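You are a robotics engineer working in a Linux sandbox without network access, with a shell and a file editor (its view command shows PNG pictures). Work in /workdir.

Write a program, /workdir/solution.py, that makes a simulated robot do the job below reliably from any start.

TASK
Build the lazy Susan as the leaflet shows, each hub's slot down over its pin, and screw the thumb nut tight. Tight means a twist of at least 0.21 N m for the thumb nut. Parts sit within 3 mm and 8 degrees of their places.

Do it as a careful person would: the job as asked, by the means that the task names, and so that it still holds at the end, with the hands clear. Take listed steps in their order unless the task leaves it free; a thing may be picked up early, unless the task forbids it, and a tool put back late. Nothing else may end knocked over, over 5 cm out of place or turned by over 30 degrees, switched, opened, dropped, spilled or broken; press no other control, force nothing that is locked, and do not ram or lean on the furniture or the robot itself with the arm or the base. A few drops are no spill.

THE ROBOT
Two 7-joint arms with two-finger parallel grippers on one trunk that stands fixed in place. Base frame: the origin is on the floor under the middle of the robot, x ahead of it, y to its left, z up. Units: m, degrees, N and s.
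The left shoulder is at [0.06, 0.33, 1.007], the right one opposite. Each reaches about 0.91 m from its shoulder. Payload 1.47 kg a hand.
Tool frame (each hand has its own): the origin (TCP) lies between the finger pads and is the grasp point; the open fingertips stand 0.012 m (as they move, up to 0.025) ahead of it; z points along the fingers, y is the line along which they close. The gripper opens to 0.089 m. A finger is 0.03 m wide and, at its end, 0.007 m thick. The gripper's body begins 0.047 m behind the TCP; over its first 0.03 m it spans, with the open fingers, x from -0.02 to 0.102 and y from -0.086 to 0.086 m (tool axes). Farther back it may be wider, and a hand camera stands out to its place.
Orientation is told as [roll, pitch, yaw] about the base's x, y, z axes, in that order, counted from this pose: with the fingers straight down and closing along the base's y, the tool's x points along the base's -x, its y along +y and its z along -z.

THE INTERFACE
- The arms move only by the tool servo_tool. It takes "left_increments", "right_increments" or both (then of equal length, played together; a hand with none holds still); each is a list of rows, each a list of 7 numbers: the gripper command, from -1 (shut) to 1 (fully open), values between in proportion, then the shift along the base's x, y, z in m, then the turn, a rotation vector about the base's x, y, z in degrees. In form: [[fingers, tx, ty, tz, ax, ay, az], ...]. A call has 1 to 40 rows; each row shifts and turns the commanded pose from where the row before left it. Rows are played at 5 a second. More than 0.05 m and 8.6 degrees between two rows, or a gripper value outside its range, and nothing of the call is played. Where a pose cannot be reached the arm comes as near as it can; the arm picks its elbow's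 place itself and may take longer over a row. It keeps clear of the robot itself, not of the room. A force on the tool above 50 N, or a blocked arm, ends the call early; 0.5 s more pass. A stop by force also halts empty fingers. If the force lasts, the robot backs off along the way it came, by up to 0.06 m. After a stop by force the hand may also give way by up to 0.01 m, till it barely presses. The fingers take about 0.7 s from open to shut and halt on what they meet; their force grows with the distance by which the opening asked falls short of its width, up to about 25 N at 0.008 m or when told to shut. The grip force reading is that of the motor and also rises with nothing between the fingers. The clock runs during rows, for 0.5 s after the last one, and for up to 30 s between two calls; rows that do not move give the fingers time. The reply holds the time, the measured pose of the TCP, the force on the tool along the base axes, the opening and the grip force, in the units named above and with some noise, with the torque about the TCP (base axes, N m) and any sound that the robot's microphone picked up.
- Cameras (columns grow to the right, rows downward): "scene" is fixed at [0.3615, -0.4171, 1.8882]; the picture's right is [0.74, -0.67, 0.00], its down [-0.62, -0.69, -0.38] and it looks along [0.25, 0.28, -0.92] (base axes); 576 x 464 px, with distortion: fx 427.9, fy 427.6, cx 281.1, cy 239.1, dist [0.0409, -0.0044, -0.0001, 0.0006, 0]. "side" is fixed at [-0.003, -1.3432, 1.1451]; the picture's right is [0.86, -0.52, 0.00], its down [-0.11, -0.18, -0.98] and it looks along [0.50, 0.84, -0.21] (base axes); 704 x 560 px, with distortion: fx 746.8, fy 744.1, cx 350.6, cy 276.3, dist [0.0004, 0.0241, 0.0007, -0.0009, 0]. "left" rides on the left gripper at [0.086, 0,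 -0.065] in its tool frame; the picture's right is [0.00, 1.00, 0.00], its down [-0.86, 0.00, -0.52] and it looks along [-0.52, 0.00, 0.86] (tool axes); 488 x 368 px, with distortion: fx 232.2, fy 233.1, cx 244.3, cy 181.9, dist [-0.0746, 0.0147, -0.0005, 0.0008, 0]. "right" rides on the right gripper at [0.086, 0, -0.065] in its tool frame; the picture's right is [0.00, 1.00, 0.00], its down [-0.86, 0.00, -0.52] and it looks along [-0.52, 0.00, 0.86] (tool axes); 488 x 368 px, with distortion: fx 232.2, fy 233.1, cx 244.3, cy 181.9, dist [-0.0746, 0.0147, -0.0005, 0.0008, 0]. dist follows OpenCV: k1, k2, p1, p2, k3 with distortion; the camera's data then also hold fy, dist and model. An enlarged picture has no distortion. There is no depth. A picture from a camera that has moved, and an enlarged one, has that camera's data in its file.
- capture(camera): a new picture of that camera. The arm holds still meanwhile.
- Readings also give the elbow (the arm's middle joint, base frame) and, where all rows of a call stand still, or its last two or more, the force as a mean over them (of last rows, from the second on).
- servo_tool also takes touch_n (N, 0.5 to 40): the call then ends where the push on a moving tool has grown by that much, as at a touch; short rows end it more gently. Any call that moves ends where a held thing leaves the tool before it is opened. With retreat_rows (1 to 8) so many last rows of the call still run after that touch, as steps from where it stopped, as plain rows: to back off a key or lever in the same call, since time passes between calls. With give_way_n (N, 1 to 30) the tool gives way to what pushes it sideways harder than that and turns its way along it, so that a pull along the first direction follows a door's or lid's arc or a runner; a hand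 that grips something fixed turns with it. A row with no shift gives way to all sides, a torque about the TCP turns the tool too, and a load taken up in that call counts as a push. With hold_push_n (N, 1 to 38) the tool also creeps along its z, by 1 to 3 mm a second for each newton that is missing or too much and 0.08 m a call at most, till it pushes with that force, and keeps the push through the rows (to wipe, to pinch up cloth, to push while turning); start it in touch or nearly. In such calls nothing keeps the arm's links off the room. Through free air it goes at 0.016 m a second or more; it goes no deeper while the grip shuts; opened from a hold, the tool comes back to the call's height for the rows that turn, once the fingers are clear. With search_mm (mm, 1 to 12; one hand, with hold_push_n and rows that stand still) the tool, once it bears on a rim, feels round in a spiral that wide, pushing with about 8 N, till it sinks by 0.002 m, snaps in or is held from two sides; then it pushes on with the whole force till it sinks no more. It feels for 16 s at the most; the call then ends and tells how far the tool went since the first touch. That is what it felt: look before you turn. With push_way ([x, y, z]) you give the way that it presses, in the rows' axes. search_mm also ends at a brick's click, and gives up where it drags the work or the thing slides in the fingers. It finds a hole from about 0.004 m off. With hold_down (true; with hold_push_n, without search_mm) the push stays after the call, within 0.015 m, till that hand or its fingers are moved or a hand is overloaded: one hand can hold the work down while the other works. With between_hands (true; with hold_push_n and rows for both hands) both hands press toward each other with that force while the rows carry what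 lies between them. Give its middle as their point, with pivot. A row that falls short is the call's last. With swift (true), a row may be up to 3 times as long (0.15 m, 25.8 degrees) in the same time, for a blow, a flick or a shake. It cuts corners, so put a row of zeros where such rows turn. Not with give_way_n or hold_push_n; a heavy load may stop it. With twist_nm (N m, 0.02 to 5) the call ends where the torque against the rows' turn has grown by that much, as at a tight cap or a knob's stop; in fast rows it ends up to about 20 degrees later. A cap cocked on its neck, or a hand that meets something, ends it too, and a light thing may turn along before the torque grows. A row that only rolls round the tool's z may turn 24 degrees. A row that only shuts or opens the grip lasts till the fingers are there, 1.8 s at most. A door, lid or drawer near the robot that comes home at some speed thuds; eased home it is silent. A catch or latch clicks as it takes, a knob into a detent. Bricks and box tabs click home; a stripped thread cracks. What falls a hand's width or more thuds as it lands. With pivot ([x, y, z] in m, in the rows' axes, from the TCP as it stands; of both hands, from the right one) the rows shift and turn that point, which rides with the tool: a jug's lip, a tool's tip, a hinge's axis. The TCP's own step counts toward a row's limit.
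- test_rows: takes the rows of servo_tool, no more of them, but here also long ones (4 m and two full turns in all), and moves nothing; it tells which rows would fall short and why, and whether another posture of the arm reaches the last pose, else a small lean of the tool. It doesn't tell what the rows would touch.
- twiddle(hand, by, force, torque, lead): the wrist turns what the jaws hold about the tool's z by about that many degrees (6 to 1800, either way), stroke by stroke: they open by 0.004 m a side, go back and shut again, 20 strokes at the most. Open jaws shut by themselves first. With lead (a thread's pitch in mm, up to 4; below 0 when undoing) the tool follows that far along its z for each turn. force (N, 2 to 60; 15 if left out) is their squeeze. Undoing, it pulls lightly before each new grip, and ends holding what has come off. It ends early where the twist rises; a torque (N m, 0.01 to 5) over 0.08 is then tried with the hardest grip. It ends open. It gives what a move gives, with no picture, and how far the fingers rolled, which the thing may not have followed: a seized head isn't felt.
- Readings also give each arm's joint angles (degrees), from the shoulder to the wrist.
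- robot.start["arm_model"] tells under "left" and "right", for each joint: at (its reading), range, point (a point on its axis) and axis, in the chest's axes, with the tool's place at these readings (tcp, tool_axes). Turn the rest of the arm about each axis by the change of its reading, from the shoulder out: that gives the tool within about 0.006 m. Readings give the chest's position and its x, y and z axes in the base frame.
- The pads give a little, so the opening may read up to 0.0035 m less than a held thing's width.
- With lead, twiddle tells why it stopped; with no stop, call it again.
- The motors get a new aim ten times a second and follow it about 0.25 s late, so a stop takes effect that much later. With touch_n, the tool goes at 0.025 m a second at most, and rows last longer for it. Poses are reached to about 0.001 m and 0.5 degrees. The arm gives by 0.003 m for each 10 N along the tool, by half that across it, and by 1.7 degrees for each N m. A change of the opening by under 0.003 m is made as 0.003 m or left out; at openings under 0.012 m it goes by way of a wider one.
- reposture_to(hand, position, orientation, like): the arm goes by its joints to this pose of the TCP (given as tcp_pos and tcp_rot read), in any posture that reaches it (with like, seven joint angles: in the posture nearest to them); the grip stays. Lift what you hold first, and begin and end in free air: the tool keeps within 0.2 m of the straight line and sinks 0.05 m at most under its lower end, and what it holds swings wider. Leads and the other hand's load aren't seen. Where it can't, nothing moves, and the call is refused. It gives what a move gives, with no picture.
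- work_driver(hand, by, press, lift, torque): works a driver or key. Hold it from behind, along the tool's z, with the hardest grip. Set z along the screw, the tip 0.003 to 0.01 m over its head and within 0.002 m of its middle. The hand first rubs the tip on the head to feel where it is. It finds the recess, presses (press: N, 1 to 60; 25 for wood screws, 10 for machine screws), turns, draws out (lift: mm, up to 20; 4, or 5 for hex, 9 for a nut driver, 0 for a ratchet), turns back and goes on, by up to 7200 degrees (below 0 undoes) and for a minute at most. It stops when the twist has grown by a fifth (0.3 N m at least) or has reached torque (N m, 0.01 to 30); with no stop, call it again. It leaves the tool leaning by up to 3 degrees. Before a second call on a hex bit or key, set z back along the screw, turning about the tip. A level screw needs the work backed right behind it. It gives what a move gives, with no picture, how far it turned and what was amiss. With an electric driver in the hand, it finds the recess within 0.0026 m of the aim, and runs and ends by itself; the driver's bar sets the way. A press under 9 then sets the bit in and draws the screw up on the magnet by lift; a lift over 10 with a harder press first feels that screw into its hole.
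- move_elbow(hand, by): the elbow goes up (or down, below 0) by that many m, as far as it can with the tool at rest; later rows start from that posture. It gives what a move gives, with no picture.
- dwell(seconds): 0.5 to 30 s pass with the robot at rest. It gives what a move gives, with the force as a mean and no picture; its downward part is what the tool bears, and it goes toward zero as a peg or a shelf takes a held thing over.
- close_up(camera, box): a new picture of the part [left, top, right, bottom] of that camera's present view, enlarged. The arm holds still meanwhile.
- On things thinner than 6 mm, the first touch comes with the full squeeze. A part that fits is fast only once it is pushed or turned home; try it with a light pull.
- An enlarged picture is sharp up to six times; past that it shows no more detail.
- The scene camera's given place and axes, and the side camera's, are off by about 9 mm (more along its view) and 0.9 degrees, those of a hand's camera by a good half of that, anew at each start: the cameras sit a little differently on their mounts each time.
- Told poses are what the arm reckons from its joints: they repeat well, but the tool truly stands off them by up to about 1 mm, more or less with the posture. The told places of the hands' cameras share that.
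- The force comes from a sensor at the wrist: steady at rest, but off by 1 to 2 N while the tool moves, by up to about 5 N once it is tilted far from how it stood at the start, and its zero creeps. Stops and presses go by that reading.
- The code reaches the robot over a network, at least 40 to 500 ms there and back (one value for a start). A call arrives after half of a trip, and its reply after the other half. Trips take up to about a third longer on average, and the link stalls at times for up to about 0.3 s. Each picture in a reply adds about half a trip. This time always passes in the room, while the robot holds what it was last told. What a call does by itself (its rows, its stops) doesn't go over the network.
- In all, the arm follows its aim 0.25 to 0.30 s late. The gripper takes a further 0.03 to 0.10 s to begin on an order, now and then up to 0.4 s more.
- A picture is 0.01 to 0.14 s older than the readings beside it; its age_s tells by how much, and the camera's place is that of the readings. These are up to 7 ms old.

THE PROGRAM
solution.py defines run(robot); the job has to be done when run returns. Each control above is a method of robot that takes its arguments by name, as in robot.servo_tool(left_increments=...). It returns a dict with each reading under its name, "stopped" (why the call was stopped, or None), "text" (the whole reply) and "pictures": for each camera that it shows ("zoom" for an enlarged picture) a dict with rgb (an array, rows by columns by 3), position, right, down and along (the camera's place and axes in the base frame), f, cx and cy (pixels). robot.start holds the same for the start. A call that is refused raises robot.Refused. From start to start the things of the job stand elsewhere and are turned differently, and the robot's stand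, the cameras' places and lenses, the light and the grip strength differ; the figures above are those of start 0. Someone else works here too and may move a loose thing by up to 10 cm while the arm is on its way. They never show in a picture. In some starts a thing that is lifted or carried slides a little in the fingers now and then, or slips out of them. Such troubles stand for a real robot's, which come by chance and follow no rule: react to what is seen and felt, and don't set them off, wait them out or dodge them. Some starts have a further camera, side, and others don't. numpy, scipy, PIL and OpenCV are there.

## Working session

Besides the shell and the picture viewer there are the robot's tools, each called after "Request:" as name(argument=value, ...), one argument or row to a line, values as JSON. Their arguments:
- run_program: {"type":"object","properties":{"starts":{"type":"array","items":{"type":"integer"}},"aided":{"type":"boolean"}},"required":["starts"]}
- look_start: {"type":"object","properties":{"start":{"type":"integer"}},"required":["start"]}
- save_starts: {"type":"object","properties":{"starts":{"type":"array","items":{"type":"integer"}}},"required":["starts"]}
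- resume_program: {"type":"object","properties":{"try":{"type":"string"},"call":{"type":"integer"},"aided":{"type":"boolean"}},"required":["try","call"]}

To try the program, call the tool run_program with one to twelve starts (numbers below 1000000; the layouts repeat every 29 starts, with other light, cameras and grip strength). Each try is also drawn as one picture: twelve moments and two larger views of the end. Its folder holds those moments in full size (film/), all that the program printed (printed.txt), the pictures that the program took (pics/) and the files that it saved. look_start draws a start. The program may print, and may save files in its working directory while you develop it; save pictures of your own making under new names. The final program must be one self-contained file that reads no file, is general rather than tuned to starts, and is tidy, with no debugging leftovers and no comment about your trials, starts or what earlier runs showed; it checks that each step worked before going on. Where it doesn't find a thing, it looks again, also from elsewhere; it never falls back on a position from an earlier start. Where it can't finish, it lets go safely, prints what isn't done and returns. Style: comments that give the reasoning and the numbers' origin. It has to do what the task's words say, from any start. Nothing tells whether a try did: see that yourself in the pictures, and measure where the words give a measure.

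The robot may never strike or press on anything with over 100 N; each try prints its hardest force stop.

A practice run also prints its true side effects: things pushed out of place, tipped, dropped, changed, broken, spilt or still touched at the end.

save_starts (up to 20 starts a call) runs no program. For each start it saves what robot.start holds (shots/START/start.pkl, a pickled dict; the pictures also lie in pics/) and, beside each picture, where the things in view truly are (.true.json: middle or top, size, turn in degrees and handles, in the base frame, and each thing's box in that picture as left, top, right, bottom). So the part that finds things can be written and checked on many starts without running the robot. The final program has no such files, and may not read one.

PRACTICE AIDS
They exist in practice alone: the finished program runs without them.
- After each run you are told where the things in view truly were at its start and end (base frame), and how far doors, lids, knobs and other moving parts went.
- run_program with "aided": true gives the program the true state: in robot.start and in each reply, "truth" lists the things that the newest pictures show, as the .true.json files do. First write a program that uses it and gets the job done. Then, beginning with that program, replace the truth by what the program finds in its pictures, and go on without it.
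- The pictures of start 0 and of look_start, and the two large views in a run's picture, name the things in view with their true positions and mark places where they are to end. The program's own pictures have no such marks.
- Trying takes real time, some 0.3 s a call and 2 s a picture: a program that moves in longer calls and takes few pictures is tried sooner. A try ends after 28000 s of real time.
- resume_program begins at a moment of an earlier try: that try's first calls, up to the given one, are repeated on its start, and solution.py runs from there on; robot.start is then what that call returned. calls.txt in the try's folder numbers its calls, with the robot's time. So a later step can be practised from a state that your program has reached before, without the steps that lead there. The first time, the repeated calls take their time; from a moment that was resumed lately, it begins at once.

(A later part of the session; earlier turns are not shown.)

```bash
cd /workdir; wc -l src/*.py; cat build.sh; cat src/00_head.py src/10_geometry.py src/20_view.py
```

```text
   72 src/00_head.py
   93 src/10_geometry.py
  171 src/20_view.py
  253 src/30_locate.py
  140 src/35_spot.py
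  186 src/40_hand.py
  149 src/45_bench.py
  553 src/50_job.py
 1617 total
#!/bin/bash
# build.sh [dev [STOP]]
cd /workdir; cat src/*.py > solution.py
if [ "$1" = dev ]; then cat dev/wrap.py >> solution.py; echo "STOP = '$2'" >> solution.py; [ -f dev/extra.py ] && cat dev/extra.py >> solution.py; fi
python3 -m py_compile solution.py && rm -rf __pycache__; wc -l solution.py
"""Build the lazy Susan: pole, two tiers (pin, hub, ring, shelf, collar), pivot plate and thumb nut.

Everything is located by laying a part's known outline over the edges in the hand cameras' pictures.
Lengths are in m and angles in degrees, except inside fits, where small turns are in radians.
"""
from collections import namedtuple
from functools import partial
from itertools import product

import cv2
import numpy as np
from scipy.spatial.transform import Rotation

# ---------------------------------------------------------------- the kit, as measured in close-ups

TABLE = 0.740                 # height of the table top
BASE_HALF, BASE_TOP = 0.1098, TABLE + 0.0114
SOCKET_TOP, SOCKET_R, FLANGE_R = TABLE + 0.042, 0.0189, 0.035
SLOT_HALF = (0.0043, 0.0096)              # the socket's slot; its long side lies along the base's y

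# The pole's own frame: origin in the middle of its shoulder, z up the pole, x along the cross holes.
POLE_R, POLE_LENGTH = 0.0095, 0.2247      # from the shoulder to the top face
TANG_HALF, TANG_LENGTH = (0.004, 0.0093), 0.025
STUD_R, STUD_LENGTH, PITCH = 0.004, 0.0208, 0.00125
HOLE_R, HOLE_HEIGHTS = 0.0034, (0.020, 0.1355)
POLE_ON_REST = TABLE + 0.019              # height of its axis as it is laid out

PIN_R, PIN_HALF = 0.003, 0.025
PIN_ON_REST = TABLE + 0.0165
PIN_THROUGH = 0.028                       # from this depth on, a pin's tip shows behind the pole

# radius and height are those of what the fingers take (for a shelf, its boss); bore is the hole's
# radius, bevel its lead-in; grip is how high over the part's underside the fingers' low corner goes.
Round = namedtuple("Round", "radius height bore bevel grip")
ROUND = {
    "hub": Round(0.0219, 0.022, 0.010, 0.0008, 0.005),
    "ring": Round(0.0209, 0.008, 0.010, 0.0007, 0.0018),
    "shelf": Round(0.017, 0.030, 0.010, 0.0003, 0.011),
    "collar": Round(0.0159, 0.014, 0.010, 0.0006, 0.003),
    "plate": Round(0.0269, 0.012, 0.0044, 0.0007, 0.002),
    "nut": Round(0.016, 0.015, 0.0046, 0.0008, 0.0035),
}
TRAY_R, TRAY_HEIGHT = 0.128, 0.026        # a shelf's rim
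NOTCH_WIDTH = 0.007                       # the slot in a hub's underside
HUB_DROP = 0.006                          # a seated hub's underside is this far under its pin's axis

# ---------------------------------------------------------------- the gripper, in its tool frame

FULL_OPENING = 0.089
PAD_HALF, FINGER_THICKNESS = 0.0147, 0.0074
# A finger's pad, back and links as blocks: half width along x, then corners as (y, z) from the pad's tip.
FINGER_BLOCKS = [(0.0158, [(-0.0006, -0.0005), (0.008, -0.0005), (0.008, -0.04), (-0.0006, -0.04)]),
                 (0.0158, [(0.005, -0.0185), (0.0125, -0.0185), (0.0125, -0.04), (0.005, -0.04)]),
                 (0.021, [(0.0, -0.038), (0.016, -0.038), (0.045, -0.066), (0.045, -0.07), (0.0, -0.07)])]
# Ranges along x, y and z of the body's front, the body and wrist, the box under it and the camera.
BODY_BOXES = [((-0.02, 0.04), (-0.05, 0.05), (-0.06, -0.047)), ((-0.032, 0.045), (-0.05, 0.05), (-0.24, -0.08)),
              ((-0.054, -0.04), (-0.028, 0.028), (-0.14, -0.081)), ((0.06, 0.102), (-0.04, 0.04), (-0.09, -0.052))]
CAMERA_AT = np.array([0.086, 0.0, -0.065])
CAMERA_AXES = np.array([[0.0, 1.0, 0.0], [-0.8561, 0.0, -0.5168], [-0.5168, 0.0, 0.8561]])

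ORIGIN, UP = np.zeros(3), np.array([0.0, 0.0, 1.0])


def fingertip(opening):
    """How far the tips stand ahead of the TCP: they swing on 55 mm links, from 12 mm (open) to 25 mm."""
    return np.sqrt(0.055 ** 2 - (opening / 2 - 0.009) ** 2) - 0.030



def low_corner(opening):
    """The pads' corner that is lowest with the camera on top."""
    return np.array([-PAD_HALF, 0, fingertip(opening)])

# ---------------------------------------------------------------- geometry

def unit(v):
    return np.asarray(v, float) / np.linalg.norm(v)


def rotation(vector):
    """Rotation matrix of a rotation vector in radians."""
    angle = np.linalg.norm(vector)
    if angle < 1e-12:
        return np.eye(3)
    x, y, z = np.asarray(vector) / angle
    k = np.array([[0, -z, y], [z, 0, -x], [-y, x, 0]])
    return np.eye(3) + np.sin(angle) * k + (1 - np.cos(angle)) * k @ k


def about(axis, degrees):
    return rotation(np.radians(degrees) * unit(axis))


def yawed(degrees):
    return about(UP, degrees)


def turn_of(matrix):
    """Rotation vector in degrees."""
    return Rotation.from_matrix(matrix).as_rotvec(degrees=True)


def swing(a, b):
    """The least rotation that takes direction a to direction b."""
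    axis = np.cross(unit(a), unit(b))
    sine = np.linalg.norm(axis)
    return rotation(axis / sine * np.arctan2(sine, unit(a) @ unit(b))) if sine > 1e-9 else np.eye(3)


def heading(degrees):
    return yawed(degrees)[:, 0]


def azimuth(v):
    return float(np.degrees(np.arctan2(v[1], v[0])))


def wrap(degrees, period=360):
    return (degrees + period / 2) % period - period / 2


def at_height(p, z):
    return np.array([p[0], p[1], z])


def tool(towards, pitch=60):
    """Tool axes with the camera on top and the fingers tipped up from straight down by pitch."""
    s, c = np.sin(np.radians(pitch)), np.cos(np.radians(pitch))
    return yawed(towards) @ np.array([[c, 0, s], [0, -1, 0], [s, 0, -c]])


# An outline is an array of shape (2, n, 3): n points on a thing's edges, and the edges' directions.

def segment(a, b, n):
    a, b = np.asarray(a, float), np.asarray(b, float)
    steps = (np.arange(n)[:, None] + 0.5) / n
    return np.array([a + steps * (b - a), np.tile(unit(b - a), (n, 1))])


def arc(radius, z, n, middle=0.0, half=np.pi):
    a = middle + half * (2 * (np.arange(n) + 0.5) / n - 1)
    return np.array([np.c_[radius * np.cos(a), radius * np.sin(a), np.full(n, z)],
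                     np.c_[-np.sin(a), np.cos(a), np.zeros(n)]])


def rectangle(half_x, half_y, z, n):
    corners = np.array([[half_x, half_y, z], [-half_x, half_y, z], [-half_x, -half_y, z], [half_x, -half_y, z]])
    return join(*[segment(0.9 * a + 0.1 * b, 0.1 * a + 0.9 * b, n) for a, b in zip(corners, np.roll(corners, 1, 0))])


def flanks(eye, radius, z0, z1, n):
    """The two lines that bound a cylinder round the z axis, as seen from eye."""
    middle, half = np.arctan2(eye[1], eye[0]), np.arccos(min(radius / np.hypot(eye[0], eye[1]), 1))
    sides = [radius * np.array([np.cos(a), np.sin(a), 0]) for a in (middle - half, middle + half)]
    return join(*[segment(side + z0 * UP, side + z1 * UP, n) for side in sides])


def join(*outlines):
    return np.concatenate(outlines, axis=1)


def placed(outline, origin, axes=np.eye(3)):
    points, directions = outline @ axes.T
    return np.array([points + origin, directions])


# ---------------------------------------------------------------- pictures

def edge_field(image, sigma):
    """Each pixel's edge direction as (cos, sin) of the doubled angle, so that light on dark counts like
    dark on light. Its length nears 1 from a step of some 10 grey levels on, whatever the exposure."""
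    smooth = cv2.GaussianBlur(image, (0, 0), sigma)
    gx, gy = (cv2.Sobel(smooth, cv2.CV_32F, dx, 1 - dx, scale=sigma / 8) for dx in (1, 0))
    xx, yy, xy = (gx * gx).mean(2), (gy * gy).mean(2), (gx * gy).mean(2)
    return np.array([xx - yy, 2 * xy]) / (xx + yy + 2.5 ** 2)


Edges = namedtuple("Edges", "pixels across weight visible")


class View:
    """One picture of a hand's camera, with the tool's pose and the fingers' opening at that moment.

    mount is what the camera's given data are off by: shift and turn in tool axes, and focal scale.
    """

    def __init__(self, picture, opening, mount):
        self.image = picture["rgb"].astype(np.float32)
        self.smooth = cv2.GaussianBlur(self.image, (0, 0), 0.8)
        self.size = np.array(self.image.shape[1::-1])
        self.given_focal = np.array([picture["f"], picture.get("fy", picture["f"])])
        self.centre = np.array([picture["cx"], picture["cy"]]) - 0.5   # given from the first pixel's corner
        self.lens = np.array(picture.get("dist", np.zeros(5)), float)
        u, _, v = np.linalg.svd(np.array([picture["right"], picture["down"], picture["along"]], float))
        self.tool_axes = (u @ v).T @ CAMERA_AXES
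        self.tcp = np.array(picture["position"]) - self.tool_axes @ CAMERA_AT
        self.opening = opening
        self.fields = {}
        self.set_mount(mount)
        self.clear = np.pad(np.ones(self.size[::-1] - 6, np.uint8), 3)
        self.hide_finger(self, 1)
        self.hide_finger(self, -1)

    def set_mount(self, mount):
        self.eye = self.tcp + self.tool_axes @ (CAMERA_AT + mount[:3])
        self.axes = CAMERA_AXES @ rotation(mount[3:6]).T @ self.tool_axes.T
        self.focal = self.given_focal * (1 + mount[6])

    def project(self, points):
        q = (np.asarray(points) - self.eye) @ self.axes.T
        depth = np.maximum(q[..., 2], 1e-3)
        x, y = q[..., 0] / depth, q[..., 1] / depth
        k1, k2, p1, p2, k3 = self.lens
        r2 = x * x + y * y
        k = 1 + r2 * (k1 + r2 * (k2 + r2 * k3))
        bent = [x * k + 2 * p1 * x * y + p2 * (r2 + 2 * x * x), y * k + p1 * (r2 + 2 * y * y) + 2 * p2 * x * y]
        return np.stack(bent, -1) * self.focal + self.centre

    def pixels(self, length, point):
        """How many pixels a length spans at that point."""
        return length * self.focal[0] / max((point - self.eye) @ self.axes[2], 0.01)

    def hide(self, corners):
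        """Mark where a convex body is in the picture, so that its edges are not taken for a part's."""
        pixels = np.clip(self.project(corners), -5000, 5000)
        cv2.fillConvexPoly(self.clear, cv2.convexHull(pixels.round().astype(np.int32)), 0)

    def hide_finger(self, owner, side):
        """owner is a view of the hand to which the finger belongs."""
        tip, w = fingertip(owner.opening), owner.opening / 2
        for half, section in FINGER_BLOCKS:
            corners = np.array([[x, side * (w + y), tip + z] for x in (half, -half) for y, z in section])
            self.hide(corners @ owner.tool_axes.T + owner.tcp)

    def lookup(self, array, pixels):
        index = np.clip(pixels.round(), 0, self.size - 1).astype(int)
        return array[..., index[..., 1], index[..., 0]]

    def colours(self, pixels):
        flat = np.clip(pixels, -9, 9999).astype(np.float32).reshape(len(pixels), -1, 2)
        found = cv2.remap(self.smooth, flat[..., 0], flat[..., 1], cv2.INTER_LINEAR, borderMode=cv2.BORDER_REPLICATE)
        return found.reshape(*pixels.shape[:-1], 3)

    def table_colour(self):
        """Most things are greyer than the brown table, and the tan board is brighter."""
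        points = np.stack(np.meshgrid(*np.linspace(AREA[0], AREA[1], 120).T, [TABLE]), -1).reshape(-1, 3)
        rays, pixels = points - self.eye, self.project(points)
        seen = (rays @ self.axes[2] > 0.5 * np.linalg.norm(rays, axis=1)) & (self.lookup(self.clear, pixels) > 0)
        colours = self.colours(pixels[seen]) + 1 if seen.sum() > 20 else self.smooth.reshape(-1, 3) + 1
        redness = colours[:, 0] / colours[:, 2]
        brown = colours[redness >= 0.8 * np.percentile(redness, 80)]
        return np.median(brown[brown.sum(1) <= np.percentile(brown.sum(1), 60)], 0)

    def trace(self, outline):
        """An outline's pixels, and the unit vectors along it in the picture."""
        pixels = self.project(outline[0])
        along = self.project(outline[0] + 1e-4 * outline[1]) - pixels
        return pixels, along / (np.linalg.norm(along, axis=1)[:, None] + 1e-12)

    def search(self, outline, reach, step):
        """Slide an outline over the picture, by up to reach in steps of step (both in m at its
        distance): the best shift in pixels, and its score, which is near 1 where edges run along
        all that is seen of it and near 0 on mere texture."""
        stride = max(1, round(self.pixels(step, outline[0].mean(0))))
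        if stride not in self.fields:
            self.fields[stride] = edge_field(self.image, max(0.8, 0.7 * stride))
        steps = max(1, round(self.pixels(reach, outline[0].mean(0)) / stride))
        shifts = np.mgrid[-steps:steps + 1, -steps:steps + 1].reshape(2, -1).T
        pixels, along = self.trace(outline)
        wanted = np.array([along[:, 1] ** 2 - along[:, 0] ** 2, -2 * along[:, 0] * along[:, 1]])
        moved = pixels + stride * shifts[:, None]
        clear = self.lookup(self.clear, moved)
        scores = ((self.lookup(self.fields[stride], moved) * wanted[:, None]).sum(0) * clear).sum(1)
        # Of two like matches the nearer one wins.
        scores *= (1 - 0.1 * (shifts ** 2).sum(1) / steps ** 2) / np.maximum(clear.sum(1), 0.6 * len(pixels))
        return stride * shifts[scores.argmax()], scores.max()

    def edges(self, outline, reach, shift=0):
        """For each point of an outline, the nearest clear edge within reach pixels across it."""
        pixels, along = self.trace(outline)
        pixels = pixels + shift
        across = np.c_[along[:, 1], -along[:, 0]]
        offsets = np.arange(-reach - 1.5, reach + 1.51, 0.5)
        patch = (pixels[:, None, None] + offsets[:, None, None] * across[:, None, None]
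                 + np.arange(-2, 3)[:, None] * along[:, None, None])
        profile = self.colours(patch).mean(2)
        slope = np.linalg.norm(profile[:, 2:] - profile[:, :-2], axis=2)
        before, here, after, offsets = slope[:, :-2], slope[:, 1:-1], slope[:, 2:], offsets[2:-2]
        merit = ((here >= after) & (here > before)) * np.minimum(here, 25)
        merit = merit * np.exp(-0.5 * (offsets / (0.8 * reach + 0.5)) ** 2)
        best = (np.arange(len(pixels)), merit.argmax(1))
        a, b, c = before[best], here[best], after[best]
        found = pixels + across * (offsets[best[1]] + 0.25 * (a - c) / np.minimum(a - 2 * b + c, -1e-6))[:, None]
        visible = self.lookup(self.clear, pixels) * self.lookup(self.clear, found)
        return Edges(found, across, visible * (merit[best] > 1.5) * np.minimum(b / 8, 1), visible)


def locate(views, model, starts, spread, reach, step=0.0007, drift=0.0):
    """Adjust a model's numbers till its outlines, model(numbers, view), lie on the edges in all views.

    Of the starts the one is taken whose outlines are best found within reach (m); spread tells how far
    each number may be from it, and drift how far the later views' places may be off against the first's.
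    Returns the numbers and, for each outline, the least share of it that has an edge in a view.
    """
    tried = [[view.search(outline, reach, step) for view in views for outline in model(np.array(start, float), view)]
             for start in starts]
    best = int(np.argmax([sum(score for _, score in found) for found in tried]))
    start, n = np.array(starts[best], float), len(spread)
    shifts, change = [shift for shift, _ in tried[best]], np.zeros(n + 3 * (len(views) - 1))

    def outlines(change):
        offsets = np.r_[0, 0, 0, drift * change[n:]].reshape(-1, 3)
        return ((view, placed(outline, offset)) for view, offset in zip(views, offsets)
                for outline in model(start + change[:n] * spread, view))

    def misfits(change):
        return np.concatenate([((view.project(outline[0]) - e.pixels) * e.across).sum(1)
                               for (view, outline), e in zip(outlines(change), edges)])

    for band in (5, 5, 3, 2, 2):
        edges = [view.edges(outline, band, shift) for (view, outline), shift in zip(outlines(change), shifts)]
        weight = np.concatenate([e.weight for e in edges]) ** 2
        misfit = misfits(change)
        slopes = np.array([(misfits(change + 0.01 * one) - misfit) / 0.01 for one in np.eye(len(change))]).T
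        before = change
        # Least squares in which far edges count less and less: some belong to reflections or other
        # things. Neighbouring points err alike, so the start is given the weight of four of them.
        for noise in (20, 5, 2, 1, 1) if np.any(shifts) else [band / 4] * 4:
            trusted = slopes.T * weight / (noise ** 2 + (misfit + slopes @ (change - before)) ** 2)
            prior = 4 / max(noise, 1) ** 2 * np.eye(len(change))
            change = np.linalg.solve(trusted @ slopes + prior, trusted @ (slopes @ before - misfit))
        shifts = np.zeros((len(shifts), 2))
    fits = np.split((np.abs(misfits(change)) < 1.5) & (weight > 0.06), np.cumsum([len(e.weight) for e in edges])[:-1])
    shares = [fit.sum() / max(e.visible.sum(), 0.5 * len(fit)) for fit, e in zip(fits, edges)]
    return start + change[:n] * spread, np.reshape(shares, (len(views), -1)).min(0)
```

```bash
cd /workdir; cat src/30_locate.py
```

```text
# ---------------------------------------------------------------- locating things

def finger_outline(view):
    """The edges of both fingers that stand against the background; their tips are bevelled by 1.6 mm."""
    tip, w = fingertip(view.opening) - 0.0016, view.opening / 2 + 0.0001
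    parts = []
    for s in (1, -1):
        inner, outer = s * w, s * (w + 0.0068)
        parts += [segment([-0.0142, inner, tip - 0.034], [-0.0142, inner, tip - 0.005], 20),
                  segment([-0.011, inner, tip], [0.010, inner, tip], 14),
                  segment([0.0164, outer, tip - 0.016], [0.0164, outer, tip - 0.005], 10),
                  segment([0.0164, inner + s * 0.003, tip - 0.0013], [0.0164, outer - s * 0.001, tip - 0.0013], 6)]
    return placed(join(*parts), view.tcp, view.tool_axes)


def base_outline(socket, yaw):
    board = rectangle(BASE_HALF, BASE_HALF, BASE_TOP - SOCKET_TOP, 12)
    return placed(join(board, rectangle(*SLOT_HALF, 0, 8), arc(SOCKET_R, 0, 32)), socket, yawed(yaw))


def calibrate_on_fingers(views):
    """The camera's mount, from the fingers in its pictures. That ties its place to the tool, but
    tells little about its turn. The given place may be 12 mm off."""
    def model(mount, view):
        view.set_mount(mount)
        return [finger_outline(view)]

    for view in views:
        view.clear[3:-3, 3:-3] = 1
    starts = [np.r_[depth * CAMERA_AXES[2], np.zeros(4)] for depth in np.arange(-0.012, 0.013, 0.003)]
    mount, (share,) = locate(views, model, starts, [0.005] * 3 + [0.002] * 3 + [0.0005], 0.015)
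    return mount, share


def calibrate_on_base(views, socket, yaw):
    """The camera's mount and the socket's place and yaw, from pictures of it from several sides."""
    def model(x, view):
        view.set_mount(x[:7])
        return [finger_outline(view), base_outline(x[7:10], np.degrees(x[10]))]

    mount, _ = calibrate_on_fingers(views)
    starts = [np.r_[mount, socket, np.radians(yaw + more)] for more in (-4, -2, 0, 2, 4)]
    x, shares = locate(views, model, starts, [0.005] * 3 + [0.015] * 3 + [0.002, 0.01, 0.01, 0.0006, 0.05], 0.015, 0.0015)
    return x[:7], x[7:10], np.degrees(x[10]), shares.min()


def tilted(x, y):
    return rotation([x, y, 0])


def top_face(kind, foot):
    part = ROUND[kind]
    return placed(join(arc(part.radius, part.height - 0.0003, 48), arc(part.bore, part.height - part.bevel, 32)), foot)


def locate_lying(view, kind, foot):
    """A round part that stands level at a known height."""
    x, (share,) = locate([view], lambda x, v: [top_face(kind, at_height(x, foot[2]))], [foot[:2]], [0.01, 0.01], 0.012)
    return at_height(x, foot[2]), share


def held_outlines(kind, foot, axes, eye):
    """The top's edge with the bore's near edge, and the bore's lower edge across from it. The bore's
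    far edge at the top is left out: it is faint, and easily mistaken for the lower one."""
    part = ROUND[kind]
    eye = axes.T @ (eye - foot)
    near = np.arctan2(eye[1], eye[0])
    top = join(arc(part.radius, part.height - 0.0003, 48), arc(part.bore, part.height - part.bevel, 16, near, 1.2))
    return [placed(outline, foot, axes) for outline in (top, arc(part.bore, part.bevel, 20, near + np.pi, 0.9))]


def locate_held(view, kind, foot, axes):
    """A round part between the pads. They fix it along the tool's y, but it may have slid or tipped in
    their plane. The camera looks almost along the bore, so only the bore's lower edge tells a tilt,
    and things seen through the bore can mimic that edge: a tilt is believed only where no such edge
    fits the part as it was taken, and another fits well."""
    middle = ROUND[kind].height * axes[:, 2]

    def pose(x):
        turn = rotation(x[3] * view.tool_axes[:, 1])
        return foot + view.tool_axes @ x[:3] + middle - turn @ middle, turn @ axes

    def fit(model, starts, tipping, reach):
        return locate([view], lambda x, v: model(*pose(x), v.eye), starts, [0.002, 0.0005, 0.002, tipping], reach, 0.0004)

    level, (share,) = fit(lambda *at: held_outlines(kind, *at)[:1], [np.zeros(4)], 1e-4, 0.012)
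    x, shares = fit(partial(held_outlines, kind), [level], 0.03, 0.0004)
    if shares[1] < 0.6:
        x, shares = fit(partial(held_outlines, kind), [[*level[:3], np.radians(tip)] for tip in range(-20, 21, 2)], 0.02, 0.0004)
    # A tilt is seen only to 1.5 degrees, and the bores' play takes up that much.
    return *pose(x if shares[1] >= 0.6 and abs(np.degrees(x[3])) > 2.5 else level), max(share, shares[0])


def locate_notch(view, foot):
    """Which way the slot under a standing hub runs: where its wall is darkest just over the table."""
    eye = view.eye - foot
    turns = azimuth(eye) + np.arange(-76, 76.1, 0.5)
    wall = np.array([[foot + ROUND["hub"].radius * heading(a) + z * UP for z in (0.002, 0.003, 0.004, 0.009, 0.011)] for a in turns])
    grey = view.colours(view.project(wall)).mean(2)
    darker = np.clip(1 - grey[:, :3].mean(1) / grey[:, 3:].mean(1), 0, 0.5)
    width = round(np.degrees(NOTCH_WIDTH / ROUND["hub"].radius) / 0.5)
    window = np.r_[-np.ones(8) / 16, np.ones(width) / width, -np.ones(8) / 16]
    score = np.convolve(darker, window, "valid")
    return wrap(turns[score.argmax() + len(window) // 2], 180), score.max()


def pin_axes(yaw, rise):
    """Axes with z along a pin, from its tail to its tip (radians)."""
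    return rotation(yaw * UP) @ rotation([0, np.pi / 2 - rise, 0])


def pin_shaft(middle, axes, eye, back, front):
    return placed(flanks(axes.T @ (eye - middle), PIN_R, back, front, 14), middle, axes)


def pin_end(middle, axes, eye, end):
    """The pin's tail (end = -1) or tip (1), which is bevelled by 0.9 mm."""
    eye, z = axes.T @ (eye - middle), end * PIN_HALF
    faces_eye = (eye[2] - z) * end > 0
    rim = arc(PIN_R - 0.0009, z, 14, np.arctan2(eye[1], eye[0]) + np.pi * faces_eye, 1.2)
    return placed(join(flanks(eye, PIN_R, 0.76 * z, 0.95 * z, 7), rim), middle, axes)


def locate_lying_pin(view, middle, yaw):
    def model(x, v):
        pin = at_height(x, middle[2]), pin_axes(x[2], 0), v.eye
        return [join(pin_end(*pin, -1), pin_shaft(*pin, -0.0235, 0.0235), pin_end(*pin, 1))]

    starts = [[*middle[:2], np.radians(yaw + more)] for more in np.arange(-12, 13, 2)]
    x, (share,) = locate([view], model, starts, [0.01, 0.01, 0.05], 0.012, 0.0005)
    return at_height(x, middle[2]), np.degrees(x[2]), share


def hole_outline(height, eye):
    """The mouth of a cross hole on the eye's side, in the pole's frame."""
    a = np.linspace(0, 2 * np.pi, 28, endpoint=False)
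    y, z = HOLE_R * np.cos(a), HOLE_R * np.sin(a)
    x = np.sign(eye[0]) * np.sqrt(POLE_R ** 2 - y * y)
    directions = np.c_[y * z / x, -z, y]
    return np.array([np.c_[x, y, z + height], directions / np.linalg.norm(directions, axis=1)[:, None]])


def pole_at_hole(centre, yaw, eye):
    axes = rotation(yaw * UP)
    eye = axes.T @ (eye - centre)
    return placed(join(hole_outline(0, eye), flanks(eye, POLE_R, -0.012, 0.02, 14)), centre, axes)


def locate_pin_at_hole(own, other, hole, yaw, middle, axes):
    """A held pin and the hole before it, seen by the holding hand and by the other one.
    Returns the hole's middle and yaw, the pin's middle and axes, and the lesser share."""
    def pin(x):
        return middle + own.tool_axes @ x[4:7], rotation(own.tool_axes @ x[7:]) @ axes

    def model(x, v):
        held = join(pin_shaft(*pin(x), v.eye, -0.0065, 0.0235), pin_end(*pin(x), v.eye, 1))
        return [pole_at_hole(x[:3], x[3], v.eye), held]

    other.hide_finger(own, np.sign((other.eye - own.tcp) @ own.tool_axes[:, 1]))
    starts = [np.r_[hole, np.radians(yaw), 0, 0, 0, 0, np.radians(tip), 0] for tip in (0, -5, 5, -10, 10, -16, 16)]
    x, shares = locate([own, other], model, starts, [0.003, 0.003, 0.001, 0.03, 0.004, 0.0004, 0.004, 0.004, 0.06, 0.004],
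                       0.006, 0.0003, drift=0.0015)
    return x[:3], np.degrees(x[3]), *pin(x), shares.min()


def locate_pin_in_hole(views, hole, yaw, depth):
    """A pin that sticks in its hole by about depth. It hangs askew as far as its play lets it.
    Returns the hole's middle, the pin's middle and axes, and the least share."""
    def pin(x):
        mouth = x[:3] - POLE_R * heading(yaw) + (PIN_R - HOLE_R) * UP
        axes = pin_axes(x[4], x[5])
        return mouth + (x[3] - PIN_HALF) * axes[:, 2], axes

    def model(x, v):
        eye = yawed(-yaw) @ (v.eye - x[:3])
        pole = placed(join(flanks(eye, POLE_R, 0.004, 0.02, 12), hole_outline(0, eye)[:, 3:12]), x[:3], yawed(yaw))
        shaft = pin_shaft(*pin(x), v.eye, -0.019, PIN_HALF - x[3] - 0.0015)
        return [pole, pin_end(*pin(x), v.eye, -1), pin_end(*pin(x), v.eye, 1) if depth > PIN_THROUGH else shaft]

    # The hole is 0.8 mm wider than the pin, and its mouth is chamfered.
    hanging = 0.0012 / depth if depth < PIN_HALF else 0
    starts = [[*hole, depth + more, np.radians(yaw + skew), hanging] for more in (0, -0.004, 0.004) for skew in (0, -4, 4)]
    x, shares = locate(views, model, starts, [0.001, 0.001, 0.0005, 0.004, 0.05, 0.05], 0.004, 0.0003, drift=0.0015)
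    return x[:3], *pin(x), shares.min()


def tang_outline(eye):
    """The tang's edges that show, and the shoulder's, in the pole's frame."""
    (b, a), (sx, sy) = TANG_HALF, np.sign(eye[:2])
    corners = [(sx, 1), (sx, -1)] + [(-sx, sy)] * int(abs(eye[1]) > 0.35 * abs(eye[0]))
    parts = [segment([i * b, j * a, 0.002 - TANG_LENGTH], [i * b, j * a, -0.004], 12) for i, j in corners]
    parts.append(segment([sx * b, -0.85 * a, -TANG_LENGTH], [sx * b, 0.85 * a, -TANG_LENGTH], 14))
    return join(*parts, arc(POLE_R, 0, 14, np.arctan2(eye[1], eye[0]), 1.3))


def lying_axes(yaw):
    """The pole's axes as it is laid out, with its stud towards yaw (radians) and its tang on edge."""
    return rotation(yaw * UP) @ np.array([[0, 0, 1], [-1, 0, 0], [0, -1, 0]])


def lying_pole_outlines(shoulder, axes, eye):
    """The shaft, the tang's end and the stud's end."""
    eye = axes.T @ (eye - shoulder)
    near, top = np.arctan2(eye[1], eye[0]), POLE_LENGTH
    stud = join(flanks(eye, STUD_R, top + 0.003, top + STUD_LENGTH - 0.002, 10), flanks(eye, POLE_R, top - 0.02, top - 0.002, 6),
                arc(STUD_R - 0.0005, top + STUD_LENGTH, 6, near, 1.0), arc(POLE_R - 0.0008, top, 12, near, 1.3))
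    tang = join(tang_outline(eye), flanks(eye, POLE_R, 0.002, 0.02, 6))
    return [placed(outline, shoulder, axes) for outline in (flanks(eye, POLE_R, 0.02, top - 0.02, 30), tang, stud)]


def locate_lying_pole(view, middle, yaw, reach):
    """The pole with its stud towards about yaw. Returns the shaft's middle, the yaw, and the scores
    of the shaft, the tang's end and the stud's end."""
    def model(x, v):
        axes = lying_axes(x[2])
        return lying_pole_outlines(at_height(x, middle[2]) - POLE_LENGTH / 2 * axes[:, 2], axes, v.eye)

    starts = [[*(middle + along * heading(yaw))[:2], np.radians(yaw + more)] for more in (0, -2, 2) for along in (0, -reach, reach)]
    x, _ = locate([view], model, starts, [0.01, 0.01, 0.03], reach, 0.001)
    return at_height(x, middle[2]), np.degrees(x[2]), np.array([view.search(o, 0.0005, 0.0005)[1] for o in model(x, view)])


def locate_tang(views, shoulder, axes, socket, yaw):
    """The held pole's lower end and the socket under it, from two sides.
    Returns the shoulder's place and the pole's axes, the socket's place and yaw, and the lesser share."""
    def model(x, v):
        turned = rotation(x[3:6]) @ axes
        eye = turned.T @ (v.eye - x[:3])
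        pole = join(tang_outline(eye), hole_outline(HOLE_HEIGHTS[0], eye), flanks(eye, POLE_R, 0.002, 0.04, 14))
        return [placed(pole, x[:3], turned), placed(join(rectangle(*SLOT_HALF, 0, 8), arc(SOCKET_R, 0, 32)), x[6:9], rotation(x[9] * UP))]

    starts = [np.r_[shoulder, 0, 0, np.radians(turn), socket, np.radians(yaw)] for turn in (0, -5, 5, -10, 10)]
    x, shares = locate(views, model, starts, [0.005] * 3 + [0.02, 0.02, 0.1] + [0.003, 0.003, 0.001, 0.01], 0.015, 0.0004, drift=0.0007)
    return x[:3], rotation(x[3:6]) @ axes, x[6:9], np.degrees(x[9]), shares.min()


def stud_outline(eye, bare=True):
    """The stud and (unless the plate covers it) the pole's top; the origin is in the top face."""
    near = np.arctan2(eye[1], eye[0])
    parts = [arc(STUD_R - 0.001, STUD_LENGTH, 20), arc(STUD_R, STUD_LENGTH - 0.0015, 8, near, 1.2)]
    if bare:
        return join(*parts, arc(POLE_R - 0.0016, 0, 24, near, 2.3), arc(POLE_R, -0.0015, 24, near, 2.3))
    return join(*parts, arc(ROUND["plate"].radius, ROUND["plate"].height - 0.0003, 40))


def locate_pole_top(view, top, bare, reach):
    def model(x, v):
        return [placed(stud_outline(v.eye - x, bare), x)]

    x, (share,) = locate([view], model, [top], [0.01, 0.01, 0.0004], reach, 0.0005)
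    return x, share
```

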